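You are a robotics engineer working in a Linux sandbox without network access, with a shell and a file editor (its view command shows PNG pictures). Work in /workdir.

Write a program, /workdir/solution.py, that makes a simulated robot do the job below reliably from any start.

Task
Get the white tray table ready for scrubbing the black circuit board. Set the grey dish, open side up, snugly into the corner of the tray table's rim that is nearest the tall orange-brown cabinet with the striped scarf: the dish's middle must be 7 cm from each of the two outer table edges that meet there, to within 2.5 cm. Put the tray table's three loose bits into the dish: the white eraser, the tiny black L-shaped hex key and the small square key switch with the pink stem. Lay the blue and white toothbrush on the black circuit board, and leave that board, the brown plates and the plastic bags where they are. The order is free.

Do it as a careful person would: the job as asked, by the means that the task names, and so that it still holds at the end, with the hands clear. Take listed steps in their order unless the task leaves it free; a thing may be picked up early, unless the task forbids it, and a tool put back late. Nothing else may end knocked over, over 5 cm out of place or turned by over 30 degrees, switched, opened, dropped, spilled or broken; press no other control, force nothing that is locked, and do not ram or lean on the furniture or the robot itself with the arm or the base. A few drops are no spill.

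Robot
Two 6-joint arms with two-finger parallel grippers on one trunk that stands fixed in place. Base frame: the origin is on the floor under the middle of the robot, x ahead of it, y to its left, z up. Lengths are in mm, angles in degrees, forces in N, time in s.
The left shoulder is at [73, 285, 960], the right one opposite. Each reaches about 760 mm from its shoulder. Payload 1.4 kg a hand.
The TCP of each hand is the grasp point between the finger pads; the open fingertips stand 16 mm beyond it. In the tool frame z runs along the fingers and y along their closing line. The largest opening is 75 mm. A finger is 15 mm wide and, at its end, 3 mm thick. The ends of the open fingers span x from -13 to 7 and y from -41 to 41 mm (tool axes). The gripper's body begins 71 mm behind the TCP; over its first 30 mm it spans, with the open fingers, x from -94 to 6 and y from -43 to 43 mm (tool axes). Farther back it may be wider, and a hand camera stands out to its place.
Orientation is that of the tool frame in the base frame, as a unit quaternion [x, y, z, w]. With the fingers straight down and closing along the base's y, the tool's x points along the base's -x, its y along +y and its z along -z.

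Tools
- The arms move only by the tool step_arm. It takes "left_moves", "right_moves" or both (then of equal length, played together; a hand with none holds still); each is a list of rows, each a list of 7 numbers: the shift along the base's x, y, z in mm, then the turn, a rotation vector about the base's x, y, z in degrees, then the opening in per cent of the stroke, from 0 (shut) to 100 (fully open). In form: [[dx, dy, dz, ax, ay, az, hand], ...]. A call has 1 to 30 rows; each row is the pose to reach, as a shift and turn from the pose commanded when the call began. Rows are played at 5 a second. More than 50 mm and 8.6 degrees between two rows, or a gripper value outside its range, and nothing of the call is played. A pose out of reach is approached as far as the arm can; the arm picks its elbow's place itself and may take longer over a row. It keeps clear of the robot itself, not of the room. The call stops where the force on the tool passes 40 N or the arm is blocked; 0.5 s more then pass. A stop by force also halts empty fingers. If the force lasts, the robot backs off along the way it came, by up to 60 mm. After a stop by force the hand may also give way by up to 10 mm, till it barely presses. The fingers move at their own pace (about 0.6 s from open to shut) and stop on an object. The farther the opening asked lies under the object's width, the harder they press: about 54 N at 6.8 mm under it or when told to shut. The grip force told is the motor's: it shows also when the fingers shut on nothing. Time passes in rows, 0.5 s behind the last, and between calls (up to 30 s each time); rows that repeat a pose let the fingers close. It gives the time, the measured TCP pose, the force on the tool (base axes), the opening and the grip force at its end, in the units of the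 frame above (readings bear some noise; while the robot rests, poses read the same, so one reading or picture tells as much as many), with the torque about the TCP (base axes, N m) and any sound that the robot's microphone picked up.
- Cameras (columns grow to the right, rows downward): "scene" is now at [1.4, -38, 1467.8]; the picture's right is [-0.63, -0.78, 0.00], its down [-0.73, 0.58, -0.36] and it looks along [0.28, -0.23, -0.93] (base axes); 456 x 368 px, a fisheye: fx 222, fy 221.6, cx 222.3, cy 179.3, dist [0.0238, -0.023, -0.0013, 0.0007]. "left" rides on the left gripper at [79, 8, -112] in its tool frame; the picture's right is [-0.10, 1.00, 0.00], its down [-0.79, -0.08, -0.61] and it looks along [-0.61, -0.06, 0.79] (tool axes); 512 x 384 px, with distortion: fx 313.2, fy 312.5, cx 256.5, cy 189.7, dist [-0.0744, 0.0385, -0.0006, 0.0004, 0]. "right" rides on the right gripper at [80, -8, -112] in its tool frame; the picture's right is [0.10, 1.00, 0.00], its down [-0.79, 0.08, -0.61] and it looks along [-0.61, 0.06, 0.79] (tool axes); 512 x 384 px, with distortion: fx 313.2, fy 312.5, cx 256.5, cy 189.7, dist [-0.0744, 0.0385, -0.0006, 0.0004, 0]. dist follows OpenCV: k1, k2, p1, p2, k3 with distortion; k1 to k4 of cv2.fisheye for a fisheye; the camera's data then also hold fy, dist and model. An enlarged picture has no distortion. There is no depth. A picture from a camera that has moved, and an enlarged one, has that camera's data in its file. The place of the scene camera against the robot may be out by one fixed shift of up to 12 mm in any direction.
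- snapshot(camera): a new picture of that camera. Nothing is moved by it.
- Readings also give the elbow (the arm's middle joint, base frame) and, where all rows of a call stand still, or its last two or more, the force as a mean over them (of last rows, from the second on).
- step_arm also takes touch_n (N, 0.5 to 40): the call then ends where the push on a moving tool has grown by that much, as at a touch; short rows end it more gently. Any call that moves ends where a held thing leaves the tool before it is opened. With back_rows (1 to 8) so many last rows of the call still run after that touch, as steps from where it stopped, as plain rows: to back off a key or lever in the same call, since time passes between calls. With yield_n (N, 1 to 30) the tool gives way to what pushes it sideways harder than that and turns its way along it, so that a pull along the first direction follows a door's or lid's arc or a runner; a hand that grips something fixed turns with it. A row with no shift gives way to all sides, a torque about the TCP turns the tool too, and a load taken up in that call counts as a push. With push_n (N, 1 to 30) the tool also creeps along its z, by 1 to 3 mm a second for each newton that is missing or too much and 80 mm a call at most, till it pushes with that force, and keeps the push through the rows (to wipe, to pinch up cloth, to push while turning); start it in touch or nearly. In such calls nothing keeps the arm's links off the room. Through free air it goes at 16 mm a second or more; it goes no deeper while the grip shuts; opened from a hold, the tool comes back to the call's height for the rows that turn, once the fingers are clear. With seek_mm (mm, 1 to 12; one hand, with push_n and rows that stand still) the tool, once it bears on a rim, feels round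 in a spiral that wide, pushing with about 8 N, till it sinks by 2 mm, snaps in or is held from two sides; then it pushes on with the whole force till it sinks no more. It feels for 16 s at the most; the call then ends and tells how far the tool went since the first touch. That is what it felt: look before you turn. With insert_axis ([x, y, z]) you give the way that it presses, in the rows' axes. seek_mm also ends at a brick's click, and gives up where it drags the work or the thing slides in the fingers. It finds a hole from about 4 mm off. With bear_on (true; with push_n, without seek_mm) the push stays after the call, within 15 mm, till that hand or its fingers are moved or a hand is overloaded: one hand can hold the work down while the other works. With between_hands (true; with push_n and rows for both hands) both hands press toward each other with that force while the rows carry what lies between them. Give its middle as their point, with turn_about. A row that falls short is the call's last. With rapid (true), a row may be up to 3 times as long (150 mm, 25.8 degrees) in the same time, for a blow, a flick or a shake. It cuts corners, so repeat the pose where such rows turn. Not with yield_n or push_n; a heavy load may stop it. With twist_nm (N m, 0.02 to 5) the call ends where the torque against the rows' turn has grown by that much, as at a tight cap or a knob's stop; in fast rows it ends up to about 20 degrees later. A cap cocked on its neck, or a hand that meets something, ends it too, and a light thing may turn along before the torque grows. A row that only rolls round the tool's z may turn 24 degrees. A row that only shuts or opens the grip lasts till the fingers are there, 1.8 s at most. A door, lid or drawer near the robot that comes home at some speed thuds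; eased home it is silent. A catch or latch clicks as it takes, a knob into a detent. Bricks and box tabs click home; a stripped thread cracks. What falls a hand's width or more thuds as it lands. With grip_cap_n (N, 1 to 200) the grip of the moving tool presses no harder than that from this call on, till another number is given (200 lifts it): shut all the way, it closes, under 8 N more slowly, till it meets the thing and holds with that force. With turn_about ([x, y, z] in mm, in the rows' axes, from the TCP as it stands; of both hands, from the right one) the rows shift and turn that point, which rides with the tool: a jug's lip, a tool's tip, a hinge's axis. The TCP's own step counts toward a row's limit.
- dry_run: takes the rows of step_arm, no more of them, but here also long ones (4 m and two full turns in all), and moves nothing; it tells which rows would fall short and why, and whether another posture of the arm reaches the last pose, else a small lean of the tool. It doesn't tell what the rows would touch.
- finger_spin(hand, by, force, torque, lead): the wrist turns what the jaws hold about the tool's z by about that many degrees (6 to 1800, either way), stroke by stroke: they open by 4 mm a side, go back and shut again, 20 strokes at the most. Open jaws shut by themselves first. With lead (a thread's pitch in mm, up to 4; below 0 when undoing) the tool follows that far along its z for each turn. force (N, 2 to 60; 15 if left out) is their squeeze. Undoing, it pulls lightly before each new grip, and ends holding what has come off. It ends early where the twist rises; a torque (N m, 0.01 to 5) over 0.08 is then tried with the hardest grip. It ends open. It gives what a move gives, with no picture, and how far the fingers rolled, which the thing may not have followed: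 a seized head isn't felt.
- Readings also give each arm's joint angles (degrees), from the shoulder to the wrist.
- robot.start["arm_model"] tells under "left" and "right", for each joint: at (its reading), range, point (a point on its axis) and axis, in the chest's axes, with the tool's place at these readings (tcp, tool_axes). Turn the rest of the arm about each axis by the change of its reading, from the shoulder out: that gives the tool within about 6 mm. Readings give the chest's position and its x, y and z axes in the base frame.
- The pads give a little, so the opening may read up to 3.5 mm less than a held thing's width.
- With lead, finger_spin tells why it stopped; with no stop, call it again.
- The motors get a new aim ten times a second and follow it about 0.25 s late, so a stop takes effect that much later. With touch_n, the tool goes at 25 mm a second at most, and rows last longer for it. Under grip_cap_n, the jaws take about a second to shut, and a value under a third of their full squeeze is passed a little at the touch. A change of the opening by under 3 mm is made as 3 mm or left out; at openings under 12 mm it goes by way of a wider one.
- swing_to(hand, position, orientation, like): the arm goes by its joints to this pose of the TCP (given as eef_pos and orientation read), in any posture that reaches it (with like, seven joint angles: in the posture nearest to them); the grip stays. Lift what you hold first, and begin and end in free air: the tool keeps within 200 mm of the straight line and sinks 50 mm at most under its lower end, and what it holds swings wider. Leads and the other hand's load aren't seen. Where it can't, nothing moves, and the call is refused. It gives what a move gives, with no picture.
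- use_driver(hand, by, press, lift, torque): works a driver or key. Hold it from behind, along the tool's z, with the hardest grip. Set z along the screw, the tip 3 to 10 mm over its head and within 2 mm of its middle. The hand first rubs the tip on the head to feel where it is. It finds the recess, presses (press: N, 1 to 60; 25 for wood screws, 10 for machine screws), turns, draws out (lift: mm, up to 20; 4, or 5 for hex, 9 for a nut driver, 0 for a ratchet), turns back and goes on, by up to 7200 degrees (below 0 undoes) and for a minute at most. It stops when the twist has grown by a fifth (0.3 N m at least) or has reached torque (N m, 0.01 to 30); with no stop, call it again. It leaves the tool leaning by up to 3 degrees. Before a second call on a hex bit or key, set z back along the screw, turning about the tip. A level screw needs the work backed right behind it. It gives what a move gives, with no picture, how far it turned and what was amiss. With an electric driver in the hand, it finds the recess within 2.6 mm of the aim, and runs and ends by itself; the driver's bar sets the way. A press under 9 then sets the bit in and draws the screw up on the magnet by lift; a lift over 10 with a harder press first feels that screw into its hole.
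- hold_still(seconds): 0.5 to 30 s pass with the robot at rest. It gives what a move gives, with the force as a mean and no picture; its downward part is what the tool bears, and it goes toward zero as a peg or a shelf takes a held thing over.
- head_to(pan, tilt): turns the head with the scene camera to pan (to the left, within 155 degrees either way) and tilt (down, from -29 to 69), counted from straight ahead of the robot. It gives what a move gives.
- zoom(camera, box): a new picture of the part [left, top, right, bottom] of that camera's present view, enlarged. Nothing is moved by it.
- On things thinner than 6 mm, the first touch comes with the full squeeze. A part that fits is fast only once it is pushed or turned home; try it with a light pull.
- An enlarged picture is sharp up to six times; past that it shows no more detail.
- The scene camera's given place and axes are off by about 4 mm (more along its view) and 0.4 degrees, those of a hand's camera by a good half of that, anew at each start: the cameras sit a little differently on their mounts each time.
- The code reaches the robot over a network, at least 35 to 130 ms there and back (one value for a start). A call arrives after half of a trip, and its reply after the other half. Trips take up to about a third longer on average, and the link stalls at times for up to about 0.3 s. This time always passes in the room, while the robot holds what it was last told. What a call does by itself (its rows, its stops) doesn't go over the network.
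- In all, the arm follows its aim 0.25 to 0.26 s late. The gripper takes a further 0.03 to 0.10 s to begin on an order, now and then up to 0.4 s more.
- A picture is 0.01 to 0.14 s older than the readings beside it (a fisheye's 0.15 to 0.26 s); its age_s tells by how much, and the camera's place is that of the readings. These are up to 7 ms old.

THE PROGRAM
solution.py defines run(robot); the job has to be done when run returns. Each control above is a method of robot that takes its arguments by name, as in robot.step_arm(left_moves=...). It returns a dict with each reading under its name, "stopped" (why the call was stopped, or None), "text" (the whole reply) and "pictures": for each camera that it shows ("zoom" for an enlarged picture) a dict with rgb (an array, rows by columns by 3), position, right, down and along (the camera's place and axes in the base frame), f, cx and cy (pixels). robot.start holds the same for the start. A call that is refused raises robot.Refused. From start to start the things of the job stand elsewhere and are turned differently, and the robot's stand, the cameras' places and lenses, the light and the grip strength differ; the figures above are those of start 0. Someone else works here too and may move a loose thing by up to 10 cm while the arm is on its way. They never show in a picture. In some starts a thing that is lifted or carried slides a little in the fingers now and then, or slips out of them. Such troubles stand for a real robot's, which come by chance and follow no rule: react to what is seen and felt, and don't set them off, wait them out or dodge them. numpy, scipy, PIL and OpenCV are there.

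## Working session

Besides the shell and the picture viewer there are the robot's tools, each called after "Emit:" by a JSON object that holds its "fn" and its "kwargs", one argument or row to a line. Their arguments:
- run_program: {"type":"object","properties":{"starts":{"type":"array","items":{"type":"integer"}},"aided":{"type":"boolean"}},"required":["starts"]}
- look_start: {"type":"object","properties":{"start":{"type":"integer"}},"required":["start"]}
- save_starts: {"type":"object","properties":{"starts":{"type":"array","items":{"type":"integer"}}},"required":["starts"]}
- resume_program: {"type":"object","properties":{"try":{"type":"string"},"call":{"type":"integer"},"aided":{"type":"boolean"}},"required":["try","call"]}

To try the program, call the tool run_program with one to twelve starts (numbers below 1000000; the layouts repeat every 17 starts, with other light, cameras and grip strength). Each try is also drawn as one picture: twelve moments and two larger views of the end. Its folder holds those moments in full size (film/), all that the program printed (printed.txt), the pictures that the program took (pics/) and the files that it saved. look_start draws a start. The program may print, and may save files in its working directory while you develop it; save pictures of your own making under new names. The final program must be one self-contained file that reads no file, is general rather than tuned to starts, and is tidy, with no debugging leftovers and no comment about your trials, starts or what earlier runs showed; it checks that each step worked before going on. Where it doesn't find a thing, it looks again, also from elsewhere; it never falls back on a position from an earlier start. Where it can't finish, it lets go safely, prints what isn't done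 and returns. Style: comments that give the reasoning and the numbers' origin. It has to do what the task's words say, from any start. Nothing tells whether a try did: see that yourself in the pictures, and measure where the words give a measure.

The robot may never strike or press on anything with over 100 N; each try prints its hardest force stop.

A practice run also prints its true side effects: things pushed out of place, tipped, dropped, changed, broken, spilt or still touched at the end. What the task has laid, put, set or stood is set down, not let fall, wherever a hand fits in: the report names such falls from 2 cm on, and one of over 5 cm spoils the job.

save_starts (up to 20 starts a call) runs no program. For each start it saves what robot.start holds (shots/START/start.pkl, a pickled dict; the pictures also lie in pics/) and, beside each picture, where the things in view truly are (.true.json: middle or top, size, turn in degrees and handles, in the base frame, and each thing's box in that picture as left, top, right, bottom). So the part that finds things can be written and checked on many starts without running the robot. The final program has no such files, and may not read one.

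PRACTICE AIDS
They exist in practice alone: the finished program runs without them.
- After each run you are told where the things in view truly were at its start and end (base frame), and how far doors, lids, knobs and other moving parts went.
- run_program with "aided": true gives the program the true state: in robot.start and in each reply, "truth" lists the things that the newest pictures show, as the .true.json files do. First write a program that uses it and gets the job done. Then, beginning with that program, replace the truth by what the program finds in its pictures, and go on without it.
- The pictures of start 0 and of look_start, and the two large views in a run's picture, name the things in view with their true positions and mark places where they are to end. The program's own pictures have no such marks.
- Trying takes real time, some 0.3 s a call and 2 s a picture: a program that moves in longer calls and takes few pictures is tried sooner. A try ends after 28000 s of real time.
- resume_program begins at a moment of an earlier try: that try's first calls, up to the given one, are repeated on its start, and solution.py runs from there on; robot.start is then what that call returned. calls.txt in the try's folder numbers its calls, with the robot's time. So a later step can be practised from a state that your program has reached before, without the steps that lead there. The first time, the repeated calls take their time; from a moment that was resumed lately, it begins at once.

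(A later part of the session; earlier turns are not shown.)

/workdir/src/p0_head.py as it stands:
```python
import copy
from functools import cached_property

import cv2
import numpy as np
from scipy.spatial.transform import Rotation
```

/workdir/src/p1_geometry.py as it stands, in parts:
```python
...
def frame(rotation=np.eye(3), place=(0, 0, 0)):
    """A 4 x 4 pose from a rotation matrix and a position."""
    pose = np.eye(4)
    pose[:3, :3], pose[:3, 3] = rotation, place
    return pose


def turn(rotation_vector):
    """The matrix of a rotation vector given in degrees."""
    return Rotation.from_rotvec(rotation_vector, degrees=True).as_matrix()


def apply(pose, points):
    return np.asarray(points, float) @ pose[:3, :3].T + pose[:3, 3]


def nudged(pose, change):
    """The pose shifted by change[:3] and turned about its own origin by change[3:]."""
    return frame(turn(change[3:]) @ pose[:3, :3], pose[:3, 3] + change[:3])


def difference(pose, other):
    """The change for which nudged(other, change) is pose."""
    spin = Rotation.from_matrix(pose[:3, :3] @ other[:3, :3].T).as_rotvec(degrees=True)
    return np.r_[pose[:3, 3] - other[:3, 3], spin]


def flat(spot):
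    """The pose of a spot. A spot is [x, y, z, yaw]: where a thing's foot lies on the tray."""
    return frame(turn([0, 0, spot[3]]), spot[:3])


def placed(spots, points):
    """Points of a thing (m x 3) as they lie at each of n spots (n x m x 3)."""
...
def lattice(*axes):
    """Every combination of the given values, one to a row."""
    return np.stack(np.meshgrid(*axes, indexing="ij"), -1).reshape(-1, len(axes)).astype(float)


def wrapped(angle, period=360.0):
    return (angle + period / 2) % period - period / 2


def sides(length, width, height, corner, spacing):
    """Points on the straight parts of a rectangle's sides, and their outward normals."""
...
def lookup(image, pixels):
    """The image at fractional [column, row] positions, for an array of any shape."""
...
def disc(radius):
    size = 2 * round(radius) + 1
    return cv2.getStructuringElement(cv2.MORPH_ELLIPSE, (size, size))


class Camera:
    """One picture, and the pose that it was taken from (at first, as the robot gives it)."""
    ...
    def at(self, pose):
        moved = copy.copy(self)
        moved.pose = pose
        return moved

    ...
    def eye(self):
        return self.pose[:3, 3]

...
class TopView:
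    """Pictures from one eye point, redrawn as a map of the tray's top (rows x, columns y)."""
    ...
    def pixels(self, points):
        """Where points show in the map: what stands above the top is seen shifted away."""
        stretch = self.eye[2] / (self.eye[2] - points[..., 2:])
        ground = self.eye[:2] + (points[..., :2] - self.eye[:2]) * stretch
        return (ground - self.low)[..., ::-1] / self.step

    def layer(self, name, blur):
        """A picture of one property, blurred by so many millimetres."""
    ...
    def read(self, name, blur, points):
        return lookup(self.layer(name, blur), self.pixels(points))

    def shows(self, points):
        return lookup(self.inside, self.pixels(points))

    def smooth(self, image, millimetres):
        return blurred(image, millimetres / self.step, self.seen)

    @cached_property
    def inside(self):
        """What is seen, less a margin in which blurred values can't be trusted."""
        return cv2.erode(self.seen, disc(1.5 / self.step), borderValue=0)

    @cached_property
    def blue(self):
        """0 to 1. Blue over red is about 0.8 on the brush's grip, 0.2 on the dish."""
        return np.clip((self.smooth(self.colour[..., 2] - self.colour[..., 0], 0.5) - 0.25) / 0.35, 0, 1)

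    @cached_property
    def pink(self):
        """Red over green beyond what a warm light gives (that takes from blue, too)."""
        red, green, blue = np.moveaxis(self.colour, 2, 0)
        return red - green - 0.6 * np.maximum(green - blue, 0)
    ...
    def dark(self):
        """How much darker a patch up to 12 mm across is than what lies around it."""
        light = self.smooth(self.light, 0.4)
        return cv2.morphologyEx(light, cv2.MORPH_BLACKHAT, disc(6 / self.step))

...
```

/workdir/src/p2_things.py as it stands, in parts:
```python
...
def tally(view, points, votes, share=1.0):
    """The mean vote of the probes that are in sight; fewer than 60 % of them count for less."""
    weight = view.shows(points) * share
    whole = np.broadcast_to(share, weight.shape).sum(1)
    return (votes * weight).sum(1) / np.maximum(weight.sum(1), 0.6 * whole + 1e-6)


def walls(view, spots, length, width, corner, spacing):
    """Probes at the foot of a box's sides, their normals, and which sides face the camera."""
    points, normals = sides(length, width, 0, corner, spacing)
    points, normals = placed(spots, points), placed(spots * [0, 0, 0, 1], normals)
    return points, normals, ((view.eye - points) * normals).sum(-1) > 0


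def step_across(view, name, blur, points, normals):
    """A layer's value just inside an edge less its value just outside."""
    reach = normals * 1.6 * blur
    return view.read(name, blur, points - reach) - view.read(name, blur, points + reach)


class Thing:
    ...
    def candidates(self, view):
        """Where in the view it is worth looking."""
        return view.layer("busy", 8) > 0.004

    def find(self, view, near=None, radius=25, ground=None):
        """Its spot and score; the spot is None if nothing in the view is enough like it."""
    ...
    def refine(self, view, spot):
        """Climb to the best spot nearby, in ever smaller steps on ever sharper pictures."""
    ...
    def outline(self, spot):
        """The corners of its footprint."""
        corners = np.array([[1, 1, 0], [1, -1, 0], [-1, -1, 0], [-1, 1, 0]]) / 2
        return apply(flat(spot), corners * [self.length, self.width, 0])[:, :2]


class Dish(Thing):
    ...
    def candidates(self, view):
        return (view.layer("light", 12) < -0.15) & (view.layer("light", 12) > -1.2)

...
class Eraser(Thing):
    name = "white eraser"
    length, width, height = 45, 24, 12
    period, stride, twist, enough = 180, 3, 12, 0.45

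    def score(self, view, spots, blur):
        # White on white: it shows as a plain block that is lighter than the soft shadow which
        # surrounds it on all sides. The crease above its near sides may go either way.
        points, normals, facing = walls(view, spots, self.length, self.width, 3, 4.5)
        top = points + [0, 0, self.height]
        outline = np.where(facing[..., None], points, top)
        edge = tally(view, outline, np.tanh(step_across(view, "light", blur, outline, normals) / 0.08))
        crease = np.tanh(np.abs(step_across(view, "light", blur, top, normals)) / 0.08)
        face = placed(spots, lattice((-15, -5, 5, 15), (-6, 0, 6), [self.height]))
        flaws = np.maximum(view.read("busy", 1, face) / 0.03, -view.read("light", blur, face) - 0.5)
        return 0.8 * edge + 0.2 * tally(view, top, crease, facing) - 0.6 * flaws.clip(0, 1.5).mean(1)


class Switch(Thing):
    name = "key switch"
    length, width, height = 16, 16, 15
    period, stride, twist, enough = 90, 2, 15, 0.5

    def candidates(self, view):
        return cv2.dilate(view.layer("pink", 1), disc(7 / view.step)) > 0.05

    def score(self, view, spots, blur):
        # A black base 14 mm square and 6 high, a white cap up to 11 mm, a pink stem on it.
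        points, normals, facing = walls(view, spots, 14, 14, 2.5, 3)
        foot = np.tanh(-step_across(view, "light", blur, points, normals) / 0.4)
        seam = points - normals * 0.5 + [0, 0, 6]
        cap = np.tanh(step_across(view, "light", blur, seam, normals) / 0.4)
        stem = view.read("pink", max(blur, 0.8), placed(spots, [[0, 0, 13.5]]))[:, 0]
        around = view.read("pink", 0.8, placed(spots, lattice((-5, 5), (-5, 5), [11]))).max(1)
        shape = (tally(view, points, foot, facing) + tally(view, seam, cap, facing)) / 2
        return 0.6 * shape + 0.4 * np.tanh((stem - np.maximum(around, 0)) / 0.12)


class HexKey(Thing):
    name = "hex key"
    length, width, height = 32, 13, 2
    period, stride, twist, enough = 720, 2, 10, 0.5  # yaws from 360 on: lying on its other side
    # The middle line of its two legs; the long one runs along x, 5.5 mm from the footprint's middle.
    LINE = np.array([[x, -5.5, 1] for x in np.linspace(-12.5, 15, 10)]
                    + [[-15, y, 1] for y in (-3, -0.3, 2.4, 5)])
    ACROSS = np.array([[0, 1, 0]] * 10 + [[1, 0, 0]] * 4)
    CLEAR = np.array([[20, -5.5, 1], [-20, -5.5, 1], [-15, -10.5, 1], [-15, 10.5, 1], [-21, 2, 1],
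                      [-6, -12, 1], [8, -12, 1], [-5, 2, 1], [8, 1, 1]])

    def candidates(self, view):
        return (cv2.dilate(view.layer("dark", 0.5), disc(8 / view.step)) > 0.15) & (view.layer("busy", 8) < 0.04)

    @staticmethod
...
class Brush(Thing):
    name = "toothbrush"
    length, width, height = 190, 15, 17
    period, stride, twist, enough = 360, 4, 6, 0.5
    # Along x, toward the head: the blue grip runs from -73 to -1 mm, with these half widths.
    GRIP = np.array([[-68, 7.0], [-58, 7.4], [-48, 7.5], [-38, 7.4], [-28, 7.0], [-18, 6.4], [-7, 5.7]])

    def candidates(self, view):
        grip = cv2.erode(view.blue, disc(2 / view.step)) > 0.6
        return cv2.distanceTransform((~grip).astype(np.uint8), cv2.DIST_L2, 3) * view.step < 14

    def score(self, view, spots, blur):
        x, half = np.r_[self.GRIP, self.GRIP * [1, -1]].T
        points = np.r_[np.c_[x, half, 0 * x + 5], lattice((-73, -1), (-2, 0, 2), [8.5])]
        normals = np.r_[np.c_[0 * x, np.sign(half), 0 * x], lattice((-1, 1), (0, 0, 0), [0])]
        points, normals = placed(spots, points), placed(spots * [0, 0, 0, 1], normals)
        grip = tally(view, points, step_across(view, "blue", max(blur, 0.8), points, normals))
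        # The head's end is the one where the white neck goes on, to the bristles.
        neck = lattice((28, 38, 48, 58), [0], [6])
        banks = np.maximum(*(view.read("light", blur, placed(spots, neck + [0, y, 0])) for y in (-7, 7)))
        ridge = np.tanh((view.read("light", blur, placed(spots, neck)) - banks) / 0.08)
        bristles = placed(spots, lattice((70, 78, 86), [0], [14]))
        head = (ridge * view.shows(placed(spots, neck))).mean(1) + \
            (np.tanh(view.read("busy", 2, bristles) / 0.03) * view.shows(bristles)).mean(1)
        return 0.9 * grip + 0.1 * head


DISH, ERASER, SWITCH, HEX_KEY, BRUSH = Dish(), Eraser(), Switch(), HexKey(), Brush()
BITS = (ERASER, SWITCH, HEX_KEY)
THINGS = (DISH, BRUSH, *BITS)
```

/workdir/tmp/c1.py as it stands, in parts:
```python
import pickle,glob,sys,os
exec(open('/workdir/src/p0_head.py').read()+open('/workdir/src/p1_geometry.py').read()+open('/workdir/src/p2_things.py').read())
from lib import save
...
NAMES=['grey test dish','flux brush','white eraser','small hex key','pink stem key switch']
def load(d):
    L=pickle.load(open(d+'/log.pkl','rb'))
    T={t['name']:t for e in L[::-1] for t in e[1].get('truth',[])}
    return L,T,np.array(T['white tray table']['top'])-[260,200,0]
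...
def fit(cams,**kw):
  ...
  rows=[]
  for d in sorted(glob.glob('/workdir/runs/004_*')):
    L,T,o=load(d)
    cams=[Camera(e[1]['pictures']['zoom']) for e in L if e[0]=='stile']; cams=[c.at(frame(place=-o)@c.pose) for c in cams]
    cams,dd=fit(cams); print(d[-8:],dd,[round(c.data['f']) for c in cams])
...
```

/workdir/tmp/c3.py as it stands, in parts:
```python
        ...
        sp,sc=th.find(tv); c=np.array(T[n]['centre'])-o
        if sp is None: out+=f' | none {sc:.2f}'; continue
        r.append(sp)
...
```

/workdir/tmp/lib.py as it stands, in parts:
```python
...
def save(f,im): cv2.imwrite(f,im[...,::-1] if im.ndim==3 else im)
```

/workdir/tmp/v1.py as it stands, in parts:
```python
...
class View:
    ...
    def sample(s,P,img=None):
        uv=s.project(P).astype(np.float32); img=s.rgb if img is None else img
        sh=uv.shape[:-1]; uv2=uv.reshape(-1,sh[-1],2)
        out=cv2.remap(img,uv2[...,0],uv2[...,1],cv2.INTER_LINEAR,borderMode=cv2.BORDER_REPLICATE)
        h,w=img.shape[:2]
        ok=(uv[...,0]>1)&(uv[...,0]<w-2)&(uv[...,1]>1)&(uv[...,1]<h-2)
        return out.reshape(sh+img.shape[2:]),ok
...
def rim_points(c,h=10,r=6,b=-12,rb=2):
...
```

View /workdir/tmp/a.png

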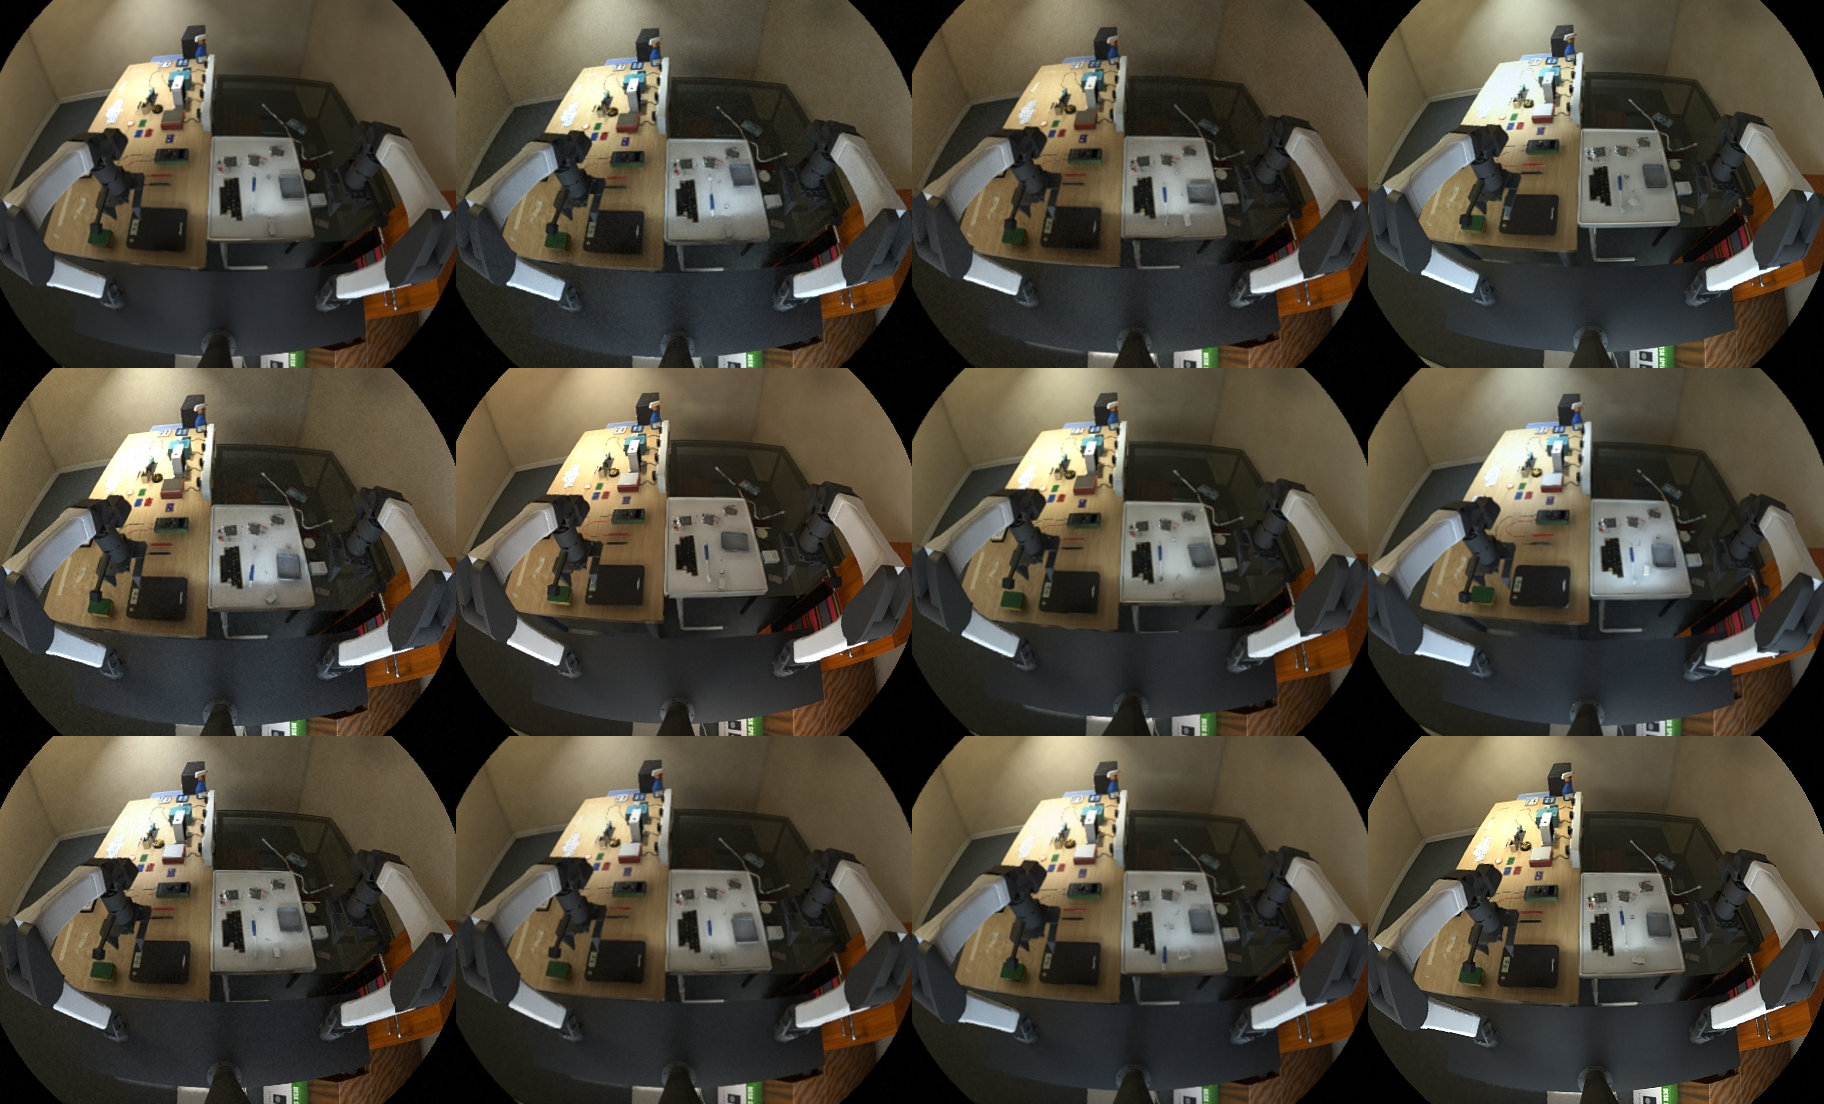

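```bash
cd /workdir/tmp; sed -i "s/NAMES=.*/NAMES=['grey test dish','flux brush','white eraser','pink stem key switch','small hex key']/" c1.py; cat > c4.py <<'E'
from c1 import *
import time
for d in sorted(glob.glob('/workdir/runs/004_*')):
    L,T,o=load(d)
    cams=[Camera(e[1]['pictures']['zoom']) for e in L if e[0]=='stile']; cams=[c.at(frame(place=-o)@c.pose) for c in cams]
    cams,dd=fit(cams); out=d[-7:]
    for th,n in ((ERASER,NAMES[2]),(HEX_KEY,NAMES[4])):
        c=np.array(T[n]['centre'])-o
        tv=TopView(cams,c[:2]-50,c[:2]+50,.6)
        th.enough=0
        sp,sc=th.find(tv,near=c,radius=12); e=sp[:2]-c[:2]
        if th is HEX_KEY: e=e@turn([0,0,sp[3]])[:2,:2]
        out+=f' | {sc:.2f} {e[0]:4.1f} {e[1]:4.1f} {sp[3]:4.0f} {wrapped(sp[3]-T[n]["yaw"]):5.1f} cand {lookup(th.candidates(tv).astype(np.float32),tv.pixels(sp[None,:3]))} busy {tv.read("busy",8,sp[None,:3])[0]:.4f}'
    print(out)
E
python c4.py
```

```text
_start1 | 0.81  0.3 -1.0    4 -89.3 cand [1.] busy 0.0181 | 0.95  4.2  3.2  352 -62.5 cand [0.] busy 0.0617
start10 | 0.72  0.9 -0.9    7  90.7 cand [1.] busy 0.0215 | 0.89  7.3  5.1  341 -62.8 cand [0.] busy 0.0626
start14 | 0.69  1.5 -1.3    7 -90.3 cand [1.] busy 0.0196 | 0.91  5.4  2.1   21 -63.4 cand [0.] busy 0.0587
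start15 | 0.70  2.6 -0.4   54 -91.0 cand [1.] busy 0.0193 | 0.95  4.9  0.8   39 -63.6 cand [0.] busy 0.0706
start16 | 0.73  0.7 -0.7  130 -90.3 cand [1.] busy 0.0252 | 0.96  4.8  2.6   33 -63.9 cand [0.] busy 0.0736
start19 | 0.83  1.4 -0.8  171 -90.0 cand [1.] busy 0.0248 | 0.95 -1.1  2.9  150 -62.0 cand [0.] busy 0.0715
_start3 | 0.82  0.8 -0.9  109 -89.3 cand [1.] busy 0.0259 | 0.94  0.2  4.0  154 -62.6 cand [0.] busy 0.0604
_start4 | 0.48  2.2 -1.6  172  89.7 cand [1.] busy 0.0203 | 0.90  7.6  3.7  354 -63.6 cand [0.] busy 0.0626
_start5 | 0.69  1.4 -1.3   -1 -89.7 cand [1.] busy 0.0215 | 0.96  3.0  1.5   61 -63.8 cand [0.] busy 0.0656
_start7 | 0.69  0.9 -1.1    1  89.4 cand [1.] busy 0.0203 | 0.89  7.0  4.9  340 -63.0 cand [0.] busy 0.0618
_start8 | 0.73  1.3 -1.4  100  89.4 cand [1.] busy 0.0210 | 0.89  7.1  5.1  339 -63.6 cand [0.] busy 0.0615
_start9 | 0.56  0.9 -0.5   72  89.0 cand [1.] busy 0.0190 | 0.98  1.1  6.0  207 -62.1 cand [0.] busy 0.0890
```

```bash
cd /workdir/tmp; cat > c5.py <<'E'
from c1 import *
from v1 import rim_points
from scipy.optimize import least_squares
D=[]
for d in sorted(glob.glob('/workdir/runs/004_*')):
    L,T,o=load(d)
    cams0=[Camera(e[1]['pictures']['zoom']) for e in L if e[0]=='stile']; cams0=[c.at(frame(place=-o)@c.pose) for c in cams0]
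    cams,dd=fit(cams0); obs=[]
    P,N=rim_points(cams[0].eye,7,6,-10,2); side=np.repeat(np.arange(4),[57,57,77,77]); assert len(side)==len(P)
    t=np.arange(-3,3.01,.25); E=[]
    for c in cams:
        prof,ok=c.sample(P[:,None]+N[:,None]*t[:,None]); prof=prof[...,2]
        g=(prof[:,:-6]-prof[:,6:])/(prof[:,:-6]+prof[:,6:]+20)**.5; off=t[3:-3][g.argmax(1)]; ok=ok.all(1)
        E.append(np.c_[P+N*off[:,None],N,side][ok])
    E=np.vstack(E)
    for th,n,h in zip(THINGS,NAMES,(12,6,8,7,1)):
        c=np.array(T[n]['centre'])-o; th.enough=0
        tv=TopView(cams,c[:2]-th.length/2-25,c[:2]+th.length/2+25,.6)
        sp,sc=th.find(tv,near=c,radius=12); obs.append((np.r_[sp[:2],h],c,sp[3]))
    D.append((cams0[0].pose,cams[0].pose,E,obs))
pickle.dump(D,open('rimcal.pkl','wb'))
E
python c5.py; cat > c6.py <<'E'
from c1 import *
from scipy.optimize import least_squares
D=pickle.load(open('rimcal.pkl','rb'))
def res(x,show=False):
    out=[];off=x[:4];own=x[4:14].reshape(5,2)
    for i,(p0,p1,E,obs) in enumerate(D):
        d=x[14+6*i:20+6*i]; p=nudged(p1,d); M=p@np.linalg.inv(p1); eye=p[:3,3]
        r=((apply(M,E[:,:3])-E[:,:3])*E[:,3:6]).sum(1)+ (E[:,7] if E.shape[1]>7 else 0)
        r=r-off[E[:,6].astype(int)]; out.append(r*.25)
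        ee=[]
        for k,(q,c,yaw) in enumerate(obs):
            w=apply(M,q); w=eye+(w-eye)*(q[2]-eye[2])/(w[2]-eye[2]); e=(w-c)[:2]@turn([0,0,yaw])[:2,:2]-own[k]*(k in(1,4)); out.append(e/.6); ee.append(turn([0,0,yaw])[:2,:2]@e)
        dd=difference(p,p0); out.append(dd/[6,6,8,.3,.3,.3])
        if show: print(dd,np.ravel(ee))
    out.append(own.ravel()/100)
    return np.hstack(out)
o=least_squares(res,np.zeros(14+6*len(D)),loss='soft_l1'); print(o.x[:14]); res(o.x,True)
E=D[0][2]
for s in range(4): print(s,E[E[:,6]==s][:,:6].mean(0))
E
python c6.py
```

```text
[ 0.74 -3.68 -1.59 -1.84  0.   -0.    1.57 -0.21  0.    0.    0.    0.    3.    3.88]
[ 7.66 -4.83  1.89 -0.21  0.26  0.41] [-0.66  1.54  0.02  0.28 -0.49 -0.23  0.33  0.1  -0.29 -0.28]
[ 4.27 -1.1   7.95 -0.11 -0.25 -0.22] [-1.51  1.22  1.71 -0.05 -0.4  -0.52  0.03  0.57  1.04 -0.06]
[-5.56  1.68  5.16 -0.15  0.01  0.14] [-1.04  1.31  0.19  0.15  0.06 -0.66  0.16 -0.18  0.22 -0.39]
[-7.91  4.04  6.07 -0.25  0.14  0.07] [-0.99  1.61  0.18 -0.68  0.33  0.17  0.53 -0.14  0.54 -0.81]
[ 6.6  -2.88 -1.42 -0.11 -0.03  0.18] [-1.02  1.5   1.13 -0.2  -0.42 -0.42  0.26 -0.48 -0.04  0.19]
[ 4.21 -0.83  2.19 -0.09  0.14 -0.42] [-0.71  1.73 -0.02 -0.42 -0.25 -0.46  0.53  0.7   1.56 -0.82]
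[-11.61  -3.74   1.21  -0.34   0.27   0.32] [-1.13  0.35  0.19  0.19 -0.23 -0.12  0.12  0.19  0.74 -0.67]
[ 6.06 -2.67  5.34 -0.26 -0.03  0.56] [-0.91  1.62 -0.04 -0.03  0.11 -0.7   0.55 -0.3   0.93 -0.24]
[-8.52  6.73 -0.58 -0.08  0.11 -0.09] [-1.01  1.38  0.16  0.21 -0.04 -0.67  0.11  0.07  0.16 -0.87]
[-3.38  2.49  0.38 -0.09  0.43  0.35] [-1.51  1.18 -0.09  0.08 -0.29 -0.91  0.08 -0.56  1.04 -0.02]
[-0.24  0.   -2.3  -0.13  0.21  0.16] [-1.49  1.23 -0.57  0.05 -0.17 -0.91  0.34  0.03  1.13 -0.07]
[ 1.37 11.52  0.01  0.05  0.01 -0.46] [-0.64  1.08  0.18 -0.04 -0.64 -0.56  0.19  0.05  0.77 -0.63]
0 [  0.11 198.    -8.63  -0.95   0.    -0.31]
1 [518.32 196.06   5.39   0.7    0.     0.71]
2 [256.97   0.46   3.48   0.    -0.91   0.41]
3 [257.   399.87   1.39   0.     1.     0.07]
```

```bash
cd /workdir/tmp; python - <<'E'
from c1 import *
ims=[]
for s in (4,15):
    L,T,o=load(f'/workdir/runs/004_start{s}')
    cams=[Camera(e[1]['pictures']['zoom']) for e in L if e[0]=='stile']; cams=[c.at(frame(place=-o)@c.pose) for c in cams]
    cams,dd=fit(cams)
    tv=TopView(cams,(-10,-10),(530,410),.55); ims.append(np.clip(np.exp(tv.colour*.8)*200,0,255)[::-1,::-1].astype(np.uint8))
save('a.png',np.hstack(ims))
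E
cat f1.py
```

```text
from v1 import *
import json
np.set_printoptions(precision=1,suppress=True,linewidth=150)
L=pickle.load(open('../runs/002_start0/log.pkl','rb'))
pics=[(L[i-1][1],L[i][1]['pictures']['right']) for i in range(len(L)) if L[i][0]=='snap' and 'right' in L[i][1]['pictures']]
r,p=pics[-3]
Rt=Rot.from_quat(r['right_orientation']).as_matrix(); v=View(p); cam=Rt.T@(v.c-r['right_eef_pos']); Rc=Rt.T@v.R; print(cam,Rc.T*100)
ims=[]
for r,p in (pics[-3],pics[-1]):
  for sg in (1,-1):
    v=View(p,Rc,cam); y=sg*r['right_opening']/2
    X,Z=np.meshgrid(np.arange(-60,30,.25),np.arange(-80,25,.25)); im,_=v.sample(np.stack([X,np.full_like(X,y),Z],-1))
    im=(255*(im/255)**.5).astype(np.uint8)
    for x in range(-60,30,10): im[::4,(x+60)*4]=(255,0,0) if x else (0,255,0)
    for z in range(-80,25,10): im[(z+80)*4,::4]=(255,0,0) if z else (0,255,0)
    ims.append(im)
a=np.hstack(ims)
b=np.hstack([cv2.resize((255*(p['rgb']/255)**.5).astype(np.uint8),(720,540)) for r,p in (pics[-3],pics[-1])])
save('a.png',np.vstack([a,b]))
```

View /workdir/tmp/a.png

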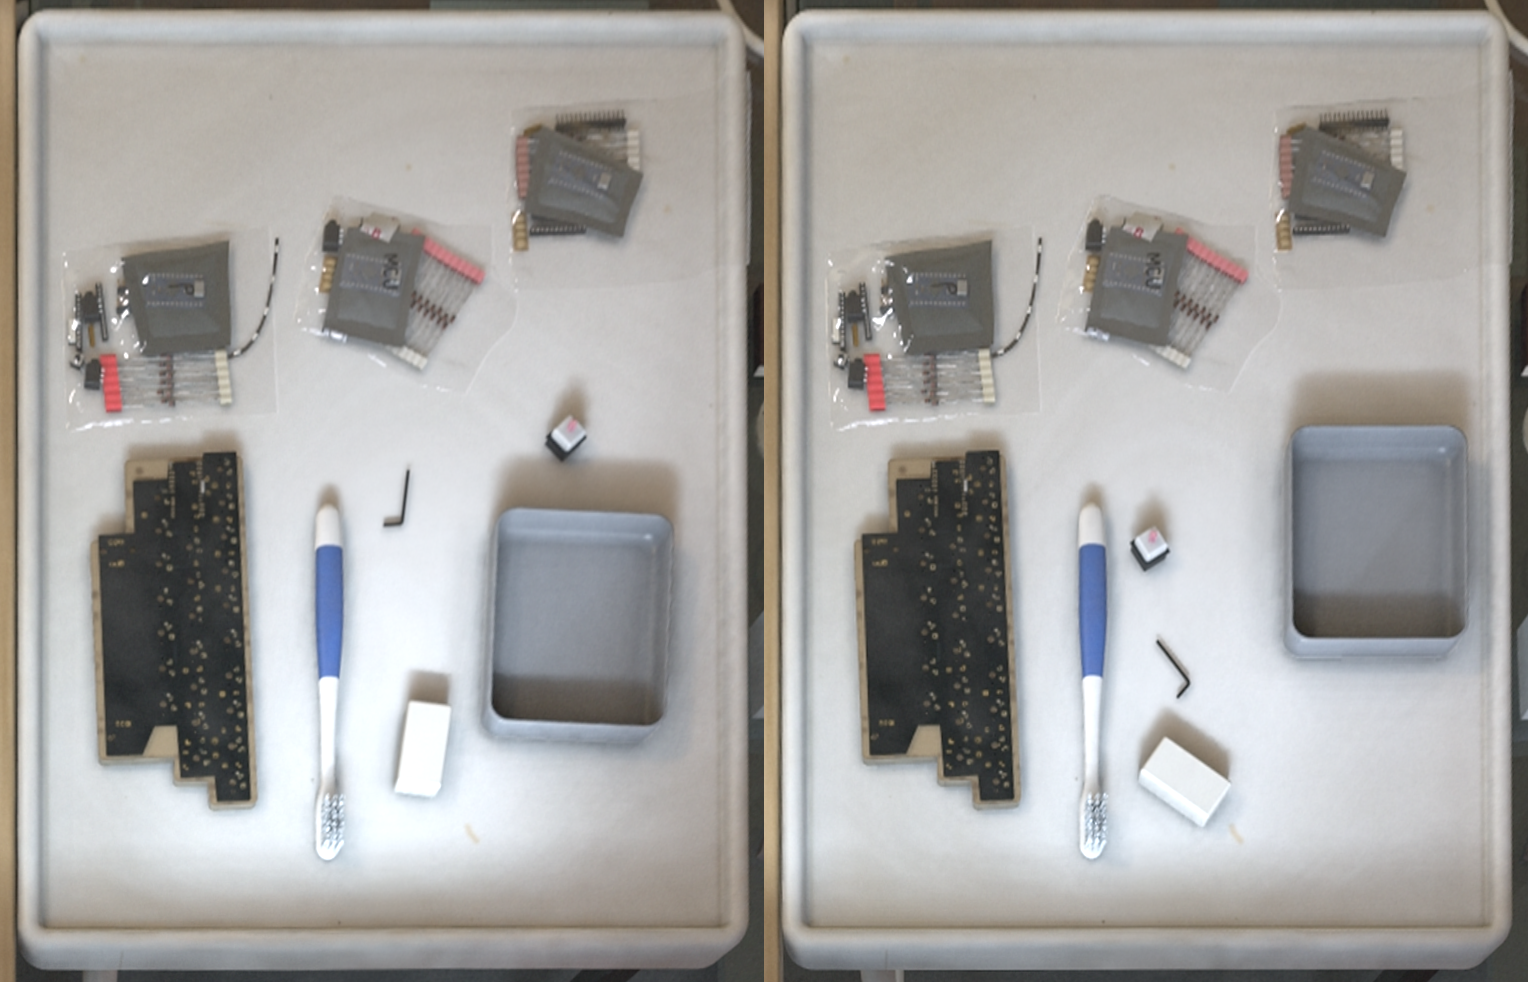

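```bash
cd /workdir/src; python - <<'E'
s=open('p2_things.py').read()
s=s.replace('''        return (cv2.dilate(view.layer("dark", 0.5), disc(8 / view.step)) > 0.15) & (view.layer("busy", 8) < 0.04)
''','''        thin = view.layer("light", 2.5) - view.layer("light", 0.6)
        lines = cv2.dilate(thin, disc(7 / view.step)) > 0.15
        return lines & (view.layer("dark", 4) < 0.25) & (view.layer("light", 6) > -1.2)
''')
s=s.replace('''    period, stride, twist, enough = 180, 3, 12, 0.45
''','''    period, stride, twist, enough = 180, 3, 12, 0.45

    def candidates(self, view):
        lighter = view.layer("light", 3) > view.layer("light", 16) - 0.02
        return lighter & (view.layer("busy", 2) < 0.015) & (view.layer("busy", 10) > 0.005)
''')
s=s.replace("period, stride, twist, enough = 90, 2, 15, 0.5","period, stride, twist, enough = 90, 2, 15, 0.7")
s=s.replace("period, stride, twist, enough = 720, 2, 10, 0.5","period, stride, twist, enough = 720, 2, 10, 0.65")
s=s.replace('''DISH, ERASER, SWITCH, HEX_KEY, BRUSH = Dish(), Eraser(), Switch(), HexKey(), Brush()
''','''class Tray(Thing):
    name = "tray table"
    length, width, height = 520, 400, 0
    period, stride, twist, enough = 180, 20, 6, 0.4
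    top = 740  # above the floor: table height; the fit to its edges takes up what is left
    rim_width, rim_height = 15, 10

    def candidates(self, view):
        return view.layer("white", 60) > -0.6

    def score(self, view, spots, blur):
        points, normals, _ = walls(view, spots, self.length, self.width, 30, 30)
        return tally(view, points, np.tanh(step_across(view, "white", max(blur, 4), points, normals) / 0.4))

    def edges(self, eye):
        """Points on its outline as seen from an eye, and the normals of the planes of sight."""
        points, normals = sides(self.length, self.width, 0, 30, 6)
        facing = ((eye - points) * normals).sum(1, keepdims=True) > 0
        # Seen from outside, the white ends at the underside; else on the rim's rounded flank.
        points += np.where(facing, [0, 0, -11], [0, 0, 0.5] - 1.7 * normals)
        across = np.cross(np.cross([0, 0, 1], normals), eye - points)
        return points, across / np.linalg.norm(across, axis=1, keepdims=True)


TRAY, DISH, BRUSH = Tray(), Dish(), Brush()
ERASER, SWITCH, HEX_KEY = Eraser(), Switch(), HexKey()
''')
open('p2_things.py','w').write(s)
s=open('p1_geometry.py').read()
s=s.replace('''    @cached_property
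    def blue(self):''','''    @cached_property
    def white(self):
        """The weakest of the three colours: low on wood as well as on anything dark."""
        return self.colour.min(2)

    @cached_property
    def blue(self):''')
open('p1_geometry.py','w').write(s)
E
cat > p3_head.py <<'E'

# ----------------------------------------------------------------- the head's camera

def find_tray(picture):
    """The tray's pose in the base frame (origin in the middle of its top), or None."""
    level = frame(place=(0, 0, TRAY.top))
    camera = Camera(picture)
    view = TopView([camera.at(np.linalg.inv(level) @ camera.pose)], (0, -900), (1300, 700), 5)
    spot, _ = TRAY.find(view)
    return None if spot is None else level @ flat([*spot[:3], wrapped(spot[3], 180)])


def find_cabinet(picture, tray, white):
    """Roughly where the orange-brown cabinet stands, in the tray's frame, or None."""
    camera = Camera(picture)
    # A tall cabinet cuts a level 200 mm above the tray; each place on that level is looked up.
    places = lattice(np.arange(-1200, 1200, 10), np.arange(-1200, 1200, 10), [200])
    colours, shown = camera.sample(apply(tray, places))
    red, green, blue = np.log((colours + 3) / white).T
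    # Its red is over twice its green; the desk's light wood comes to a third more at most.
    orange = shown & (red - green > 0.6) & (green - blue > 0.2) & (red > -1.5)
    return np.median(places[orange, :2], 0) if orange.sum() > 60 else None


def fit_to_edges(cameras):
    """Correct the pose that the cameras share by the tray's outline. None if it doesn't fit."""
    given = pose = cameras[0].pose
    # The tilt is given to about 0.3 degrees; the rest also carries the rough search's error.
    trust = np.diag(np.array([50, 50, 50, 0.3, 0.3, 5]) ** -2.0)
    for reach in (22, 8, 4, 3):
        points, normals = TRAY.edges(pose[:3, 3])
        offsets = np.arange(-reach, reach + 0.01, 0.25)
        slopes, misses = [], []
        for camera in cameras:
            colours, shown = camera.at(pose).sample(points[:, None] + normals[:, None] * offsets[:, None])
            inner, outer = colours[:, :-6, 2], colours[:, 6:, 2]
            fall = (inner - outer) / np.sqrt(inner + outer + 20)
            misses.append(-offsets[3:-3][fall.argmax(1)][shown.all(1)])
            slopes.append(np.c_[normals, np.radians(np.cross(points - pose[:3, 3], normals))][shown.all(1)])
        slopes, misses, change = np.vstack(slopes), np.hstack(misses), np.zeros(6)
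        for narrowing in 2.0 ** np.arange(8):  # points that disagree count less and less
            weight = 0.1 / (1 + ((misses - slopes @ change) / max(0.6, reach / narrowing)) ** 2)
            change = np.linalg.solve(slopes.T @ (slopes * weight[:, None]) + trust,
                                     slopes.T @ (weight * misses) - trust @ difference(pose, given))
        pose = nudged(pose, change)
    if (np.abs(misses - slopes @ change) < 1).sum() < 0.6 * len(points):
        return None
    return [camera.at(pose) for camera in cameras]
E
cd ../tmp; cat > d0.py <<'E'
import pickle,glob,sys,os,time
exec(''.join(open(f).read() for f in sorted(glob.glob('/workdir/src/p[0-8]*.py'))))
from lib import save
np.set_printoptions(precision=2,suppress=True,linewidth=190)
NAMES=dict(zip(THINGS,['grey test dish','flux brush','white eraser','pink stem key switch','small hex key']))
RUNS=sorted(glob.glob('/workdir/runs/004_*'))
def load(d):
    L=pickle.load(open(d+'/log.pkl','rb'))
    T={t['name']:t for e in L[::-1] for t in e[1].get('truth',[])}
    return L,T,np.array(T['white tray table']['top'])
def tiles(L,tray):
    cams=[Camera(e[1]['pictures']['zoom']) for e in L if e[0]=='stile']
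    return fit_to_edges([c.at(np.linalg.inv(tray)@c.pose) for c in cams])
def truth(T,th,o,yaw=0):
    t=T[NAMES[th]]; c=np.array(t['centre'])-o
    if th is HEX_KEY: c=c+turn([0,0,t['yaw']-63])@[3,3.9,0]
    return np.r_[c[:2],t['foot_top_z'][0]-740+(th is HEX_KEY),t['yaw']+{ERASER:90,HEX_KEY:-63}.get(th,0)]
def show(tv): return np.clip(np.exp(tv.colour*.8)*200,0,255)[::-1,::-1].astype(np.uint8)
E
cat > d1.py <<'E'
from d0 import *
for d in RUNS:
    L,T,o=load(d); out=d[-7:]
    for p in (L[0][1]['pictures']['scene'],L[1][1]['pictures']['scene']):
        t0=time.time(); tray=find_tray(p)
        if tray is None: out+=' none'; continue
        white=np.percentile(Camera(p).sample(apply(tray,lattice(range(-240,240,10),range(-180,180,10),[0])))[0],70,axis=0)
        out+=f' {difference(tray,frame(place=o))[[0,1,5]]} cab {find_cabinet(p,tray,white)}'
    cams=tiles(L,tray); tv=TopView(cams,(-258,-198),(262,200),.6); print(out); out=''
    for th in THINGS:
        t0=time.time(); sp,sc=th.find(tv); dt=time.time()-t0
        if sp is None: out+=f' | none {sc:.2f}'; continue
        e=sp-truth(T,th,o)
        tv2=copy.copy(tv); tv2.seen=tv.seen*(np.linalg.norm(tv.ground[...,:2]-sp[:2],axis=-1)>th.length/2+12)
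        _,s2=th.find(tv2)
        out+=f' | {sc:.2f}/{s2:.2f} {e[0]:4.1f} {e[1]:4.1f} {wrapped(e[3],min(360,th.period)):4.1f} {dt:.1f}s'
    print(out)
E
python d1.py
```

```text
_start1 [-2.4   5.   -0.36] cab [-460. -820.] [-1.2  6.4  0. ] cab [-540. -450.]
 | 0.71/0.29 -0.8  0.9  0.4 3.6s | 0.85/0.00 -2.4  0.8  0.2 0.2s | 0.75/0.55 -1.2 -0.1  0.7 1.8s | 0.98/0.59 -0.0  0.3  0.2 0.2s | 0.95/0.51 -0.8 -0.1  0.5 5.2s
start10 [-7.4  6.2  0. ] cab [-440. -780.] [-12.4    8.8    0.72] cab [-520. -460.]
 | 0.74/0.33 -1.1  0.4  0.3 3.8s | 0.82/0.00  4.1  0.0  0.3 0.2s | 0.54/0.52 91.1 205.9 -4.6 2.1s | 0.98/0.57 -0.3 -0.8  2.6 0.2s | 0.89/0.50  1.4  0.2 -0.4 4.3s
start14 [ 8.8 -1.2  0. ] cab [-390. -755.] [10.    2.6  -0.36] cab [-520. -470.]
 | 0.68/0.33 -1.4  0.7  0.0 2.9s | 0.90/0.00 -2.0  0.4  0.0 0.1s | 0.56/0.45 69.7 214.8 -6.3 1.8s | 0.97/0.58  0.3  0.0 -1.6 0.2s | 0.90/0.50  0.0  0.0 -0.4 4.0s
start15 [10.    6.2   0.36] cab [-430. -770.] [ 6.2   2.6  -0.36] cab [-490. -530.]
 | 0.71/0.29 -0.5  0.9  0.0 3.3s | 0.86/0.00 -1.3 -0.3  0.4 0.1s | none 0.43 | 0.98/0.62  1.0 -0.0 -0.1 0.1s | 0.94/0.50  1.0 -0.6 -1.2 3.9s
start16 [ 0.   10.    0.36] cab [-490. -860.] [-1.2  6.2  0. ] cab [-530. -450.]
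 | 0.69/0.29 -1.0  1.6 -0.1 2.6s | 0.83/0.00  3.2 -0.5 -0.1 0.1s | 0.67/0.57 -0.7  0.2 -0.3 1.7s | 0.98/0.59  0.0 -0.3 -0.2 0.2s | 0.95/0.50  0.0  0.5 -0.9 4.1s
start19 [-1.2  16.2   0.36] cab [-420. -920.] [-1.2  10.    0.72] cab [-350. -500.]
 | 0.68/0.29 -0.1  1.6 -0.6 2.7s | 0.84/0.00 -1.7  0.2  0.4 0.1s | 0.73/0.41 -0.2 -0.2  0.0 1.3s | 0.96/0.62  0.7  0.8 -1.4 0.1s | 0.95/0.51  1.5 -0.6  1.6 4.0s
_start3 [   8.8  -117.6    -0.72] cab [-490. -385.] [20.    7.6  -0.36] cab [-520. -510.]
 | 0.76/0.29 -1.0  0.7  0.6 2.5s | 0.84/0.00 -1.8  0.3 -0.1 0.1s | 0.76/0.55 -0.5 -0.3  0.0 1.2s | 0.97/0.60  0.2  0.3  1.3 0.1s | 0.93/0.49  0.4 -0.7  0.4 3.3s
_start4 [-10.     5.    -0.78] cab [-420. -780.] [-10.     5.    -0.36] cab [-310. -450.]
 | 0.67/0.30  0.0  1.0  0.2 2.8s | 0.84/0.00 -1.7  0.1  0.0 0.1s | none 0.40 | 0.97/0.52  0.8  0.0 -0.9 0.1s | 0.89/0.54  1.4 -0.2 -1.3 3.7s
_start5 [13.8  1.2  0. ] cab [-500. -400.] [18.8 -1.2  0. ] cab [-530. -460.]
 | 0.72/0.30 -1.0  0.6  0.4 2.4s | 0.92/0.00 -2.1  0.5  0.0 0.1s | 0.59/0.55 -0.4 -0.4  1.0 1.7s | 0.98/0.61 -0.0  0.1 -0.5 0.2s | 0.95/0.47  0.0 -0.5 -1.4 3.6s
_start7 [17.4   0.   -0.78] cab [-500. -630.] [15.  -1.2  0. ] cab [-530. -470.]
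 | 0.72/0.28 -1.6  0.6  0.8 2.5s | 0.90/0.00 -2.3  0.5  0.0 0.1s | 0.58/0.56 -0.6 -0.6 -1.3 1.3s | 0.98/0.57 -0.0 -0.3 -0.2 0.1s | 0.89/0.50  1.0  0.1  0.0 3.6s
_start8 [7.6  0.   0.36] cab [-520. -380.] [13.8  3.8  0. ] cab [-530. -490.]
 | 0.72/0.34 -1.5  0.6  0.4 2.5s | 0.76/0.00  4.3 -0.3 -0.4 0.2s | 0.64/0.59 -0.4 -0.5 -0.6 1.5s | 0.97/0.58  0.1  0.2  0.2 0.1s | 0.88/0.50  1.0  0.3 -0.6 3.7s
_start9 [ 5.   -6.2  -0.72] cab [-460. -860.] [ 2.6  -5.    0.78] cab [-525. -470.]
 | 0.70/0.29 -0.8  1.5  0.3 2.9s | 0.85/0.00 -1.7  0.7 -0.1 0.1s | 0.55/0.47 64.3 185.7 -73.8 1.5s | 0.99/0.60  0.2  0.3  0.3 0.1s | 0.97/0.53  0.6 -0.1  0.8 3.9s
```

```bash
cd /workdir/src; python - <<'E'
s=open('p2_things.py').read()
a=s.index('        # White on white'); b=s.index('class Switch')
s=s[:a]+'''        # White on white: its top is lighter than the soft shadow that lies all round it. Where
        # a side is in sight, that may be lighter or darker than the top.
        points, normals, facing = walls(view, spots, self.length, self.width, 3, 4.5)
        top = points + [0, 0, self.height]
        lip = step_across(view, "light", blur, top, normals)
        foot = step_across(view, "light", blur, points, normals)
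        votes = np.tanh(np.where(facing, np.abs(lip) + foot.clip(0), lip) / 0.08)
        # Two sides are also found in any nook between dark things, so the worst side counts.
        ways = sides(self.length, self.width, 0, 3, 4.5)[1]
        worst = np.min([1 - tally(view, top, 1 - votes, (ways == way).all(1))
                        for way in np.unique(ways, axis=0)], axis=0)
        face = placed(spots, lattice(np.linspace(-0.4, 0.4, 5) * self.length,
                                     np.linspace(-0.3, 0.3, 3) * self.width, [self.height]))
        flaws = np.maximum(view.read("busy", 1, face) / 0.03, -view.read("light", blur, face) - 0.5)
        return 0.55 * tally(view, top, votes) + 0.45 * worst - 0.4 * tally(view, face, flaws.clip(0, 2))


'''+s[b:]
s=s.replace("runs from -73 to -1 mm","runs from -70 to 2 mm").replace("[[-68, 7.0], [-58, 7.4], [-48, 7.5], [-38, 7.4], [-28, 7.0], [-18, 6.4], [-7, 5.7]]","[[-65, 7.0], [-55, 7.4], [-45, 7.5], [-35, 7.4], [-25, 7.0], [-15, 6.4], [-4, 5.7]]").replace("lattice((-73, -1), (-2, 0, 2), [8.5])","lattice((-70.3, 1.7), (-2, 0, 2), [7.5])")
open('p2_things.py','w').write(s)
E
cd ../tmp; cat > d2.py <<'E'
from d0 import *
for d in RUNS:
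    L,T,o=load(d); out=d[-7:]
    cams=tiles(L,frame(place=o)); tv=TopView(cams,(-258,-198),(262,200),.6)
    for th in (ERASER,BRUSH):
        t0=time.time(); sp,sc=th.find(tv); dt=time.time()-t0; tr=truth(T,th,o)
        out+=f' (at truth {th.refine(tv,tr)[1]:.2f})'
        if sp is None: out+=f' | none {sc:.2f}'; continue
        e=sp-tr
        tv2=copy.copy(tv); tv2.seen=tv.seen*(np.linalg.norm(tv.ground[...,:2]-sp[:2],axis=-1)>th.length/2+12)
        _,s2=th.find(tv2)
        out+=f' | {sc:.2f}/{s2:.2f} {e[0]:4.1f} {e[1]:4.1f} {wrapped(e[3],min(360,th.period)):4.1f} {dt:.1f}s'
    print(out)
E
python d2.py
```

```text
_start1 (at truth 0.86) | 0.86/0.37 -1.8  1.2  0.7 2.5s (at truth 0.87) | 0.87/0.00  1.1  0.3  0.2 0.2s
start10 (at truth 0.83) | 0.83/0.42 -0.8  1.3 -0.7 4.2s (at truth 0.82) | 0.83/0.00  1.8  0.0  0.3 0.2s
start14 (at truth 0.82) | 0.82/0.40 -1.7  0.7 -0.3 3.4s (at truth 0.91) | 0.91/0.00  1.4  0.4  0.0 0.2s
start15 (at truth 0.70) | 0.70/0.44 -1.2 -0.2 -0.3 2.6s (at truth 0.88) | 0.88/0.00  2.1 -0.3  0.4 0.2s
start16 (at truth 0.83) | 0.83/0.36 -1.5  0.7 -0.3 3.5s (at truth 0.83) | 0.82/0.00 -1.2  0.2 -0.1 0.2s
start19 (at truth 0.77) | 0.77/0.46 -1.3  0.9  0.0 2.7s (at truth 0.86) | 0.86/0.00  1.7  0.4  0.0 0.1s
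_start3 (at truth 0.87) | 0.87/0.40 -1.3  0.8  0.0 2.2s (at truth 0.87) | 0.87/0.00  1.4  0.3 -0.1 0.2s
_start4 (at truth 0.68) | 0.68/0.41 -0.8  0.5  0.4 2.5s (at truth 0.87) | 0.87/0.00  1.7  0.1  0.0 0.2s
_start5 (at truth 0.79) | 0.79/0.44 -1.5  1.1 -0.4 3.0s (at truth 0.92) | 0.92/0.00  1.1  0.5  0.0 0.1s
_start7 (at truth 0.86) | 0.86/0.44 -1.5  1.1 -0.6 2.2s (at truth 0.91) | 0.91/0.00  1.1  0.5  0.0 0.1s
_start8 (at truth 0.83) | 0.83/0.41 -1.9  0.8 -0.4 2.1s (at truth 0.75) | 0.75/0.00 -1.5  0.1 -0.1 0.2s
_start9 (at truth 0.85) | 0.85/0.38 -1.5  1.0 -0.3 2.5s (at truth 0.87) | 0.87/0.00  1.4  0.7  0.2 0.2s
```

```bash
cd /workdir/src; python - <<'E'
s=open('p2_things.py').read()
s=s.replace('''        top = points + [0, 0, self.height]
        lip = step''','''        top = points + [0, 0, self.height - 2]  # its edges are rounded off
        lip = step''')
s=s.replace('''        top = points + [0, 0, self.height]
        # Its outline''','''        top = points + [0, 0, self.height - 1.5]  # the lip is rounded off
        # Its outline''')
s=s.replace("period, stride, twist, enough = 180, 3, 12, 0.45","period, stride, twist, enough = 180, 3, 12, 0.55")
s=s.replace("runs from -70 to 2 mm","runs from -72 to 0 mm").replace("[[-65, 7.0], [-55, 7.4], [-45, 7.5], [-35, 7.4], [-25, 7.0], [-15, 6.4], [-4, 5.7]]","[[-66, 7.0], [-56, 7.4], [-46, 7.5], [-36, 7.4], [-26, 7.0], [-16, 6.4], [-6, 5.7]]").replace("lattice((-70.3, 1.7)","lattice((-72, 0)")
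open('p2_things.py','w').write(s)
E
cd ../tmp; cat > d3.py <<'E'
from d0 import *
ims=[];acc=[]
for d in RUNS:
    L,T,o=load(d); H=[e for e in L if e[0]=='hand']
    p=dict(H[0][1]['pictures']['right']); r=H[0][2]
    tool=frame(Rotation.from_quat(r['right_orientation']).as_matrix(),r['right_eef_pos'])
    p['rgb']=np.max([e[1]['pictures']['right']['rgb']/np.percentile(e[1]['pictures']['right']['rgb'],90) for e in H],0)*200
    c=Camera(p); c=c.at(np.linalg.inv(tool)@c.pose); row=[]
    for sg in (1,-1):
        G=lattice(np.arange(-25,25,.2),[sg*37.5],np.arange(-20,25,.2)).reshape(250,225,3).transpose(1,0,2)
        row.append(c.sample(G)[0])
        G=lattice([5],sg*np.arange(25,55,.2),np.arange(-20,25,.2)).reshape(150,225,3).transpose(1,0,2)
        row.append(c.sample(G)[0])
    acc.append(np.hstack(row))
    if len(ims)<3: ims.append(np.clip(p['rgb'],0,255)[60:330].astype(np.uint8))
a=(255*(np.mean(acc,0)/255).clip(0,1)**.6).astype(np.uint8); a=cv2.resize(a,None,fx=1.92,fy=1.92)
for x0,lo,n in((0,-25,50),(250,25,30),(400,-25,50),(650,25,30)):
    for x in range(0,n,5): a[::6,int((x0+x*5)*1.92)]=(0,255,0) if lo+x in(0,40) else (255,0,0)
for z in range(-20,25,5): a[int((z+20)*5*1.92),::6]=(0,255,0) if z==0 else (255,0,0)
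save('a.png',np.vstack([a,np.hstack(ims)]))
E
python d3.py
```

```text
(no output)
```

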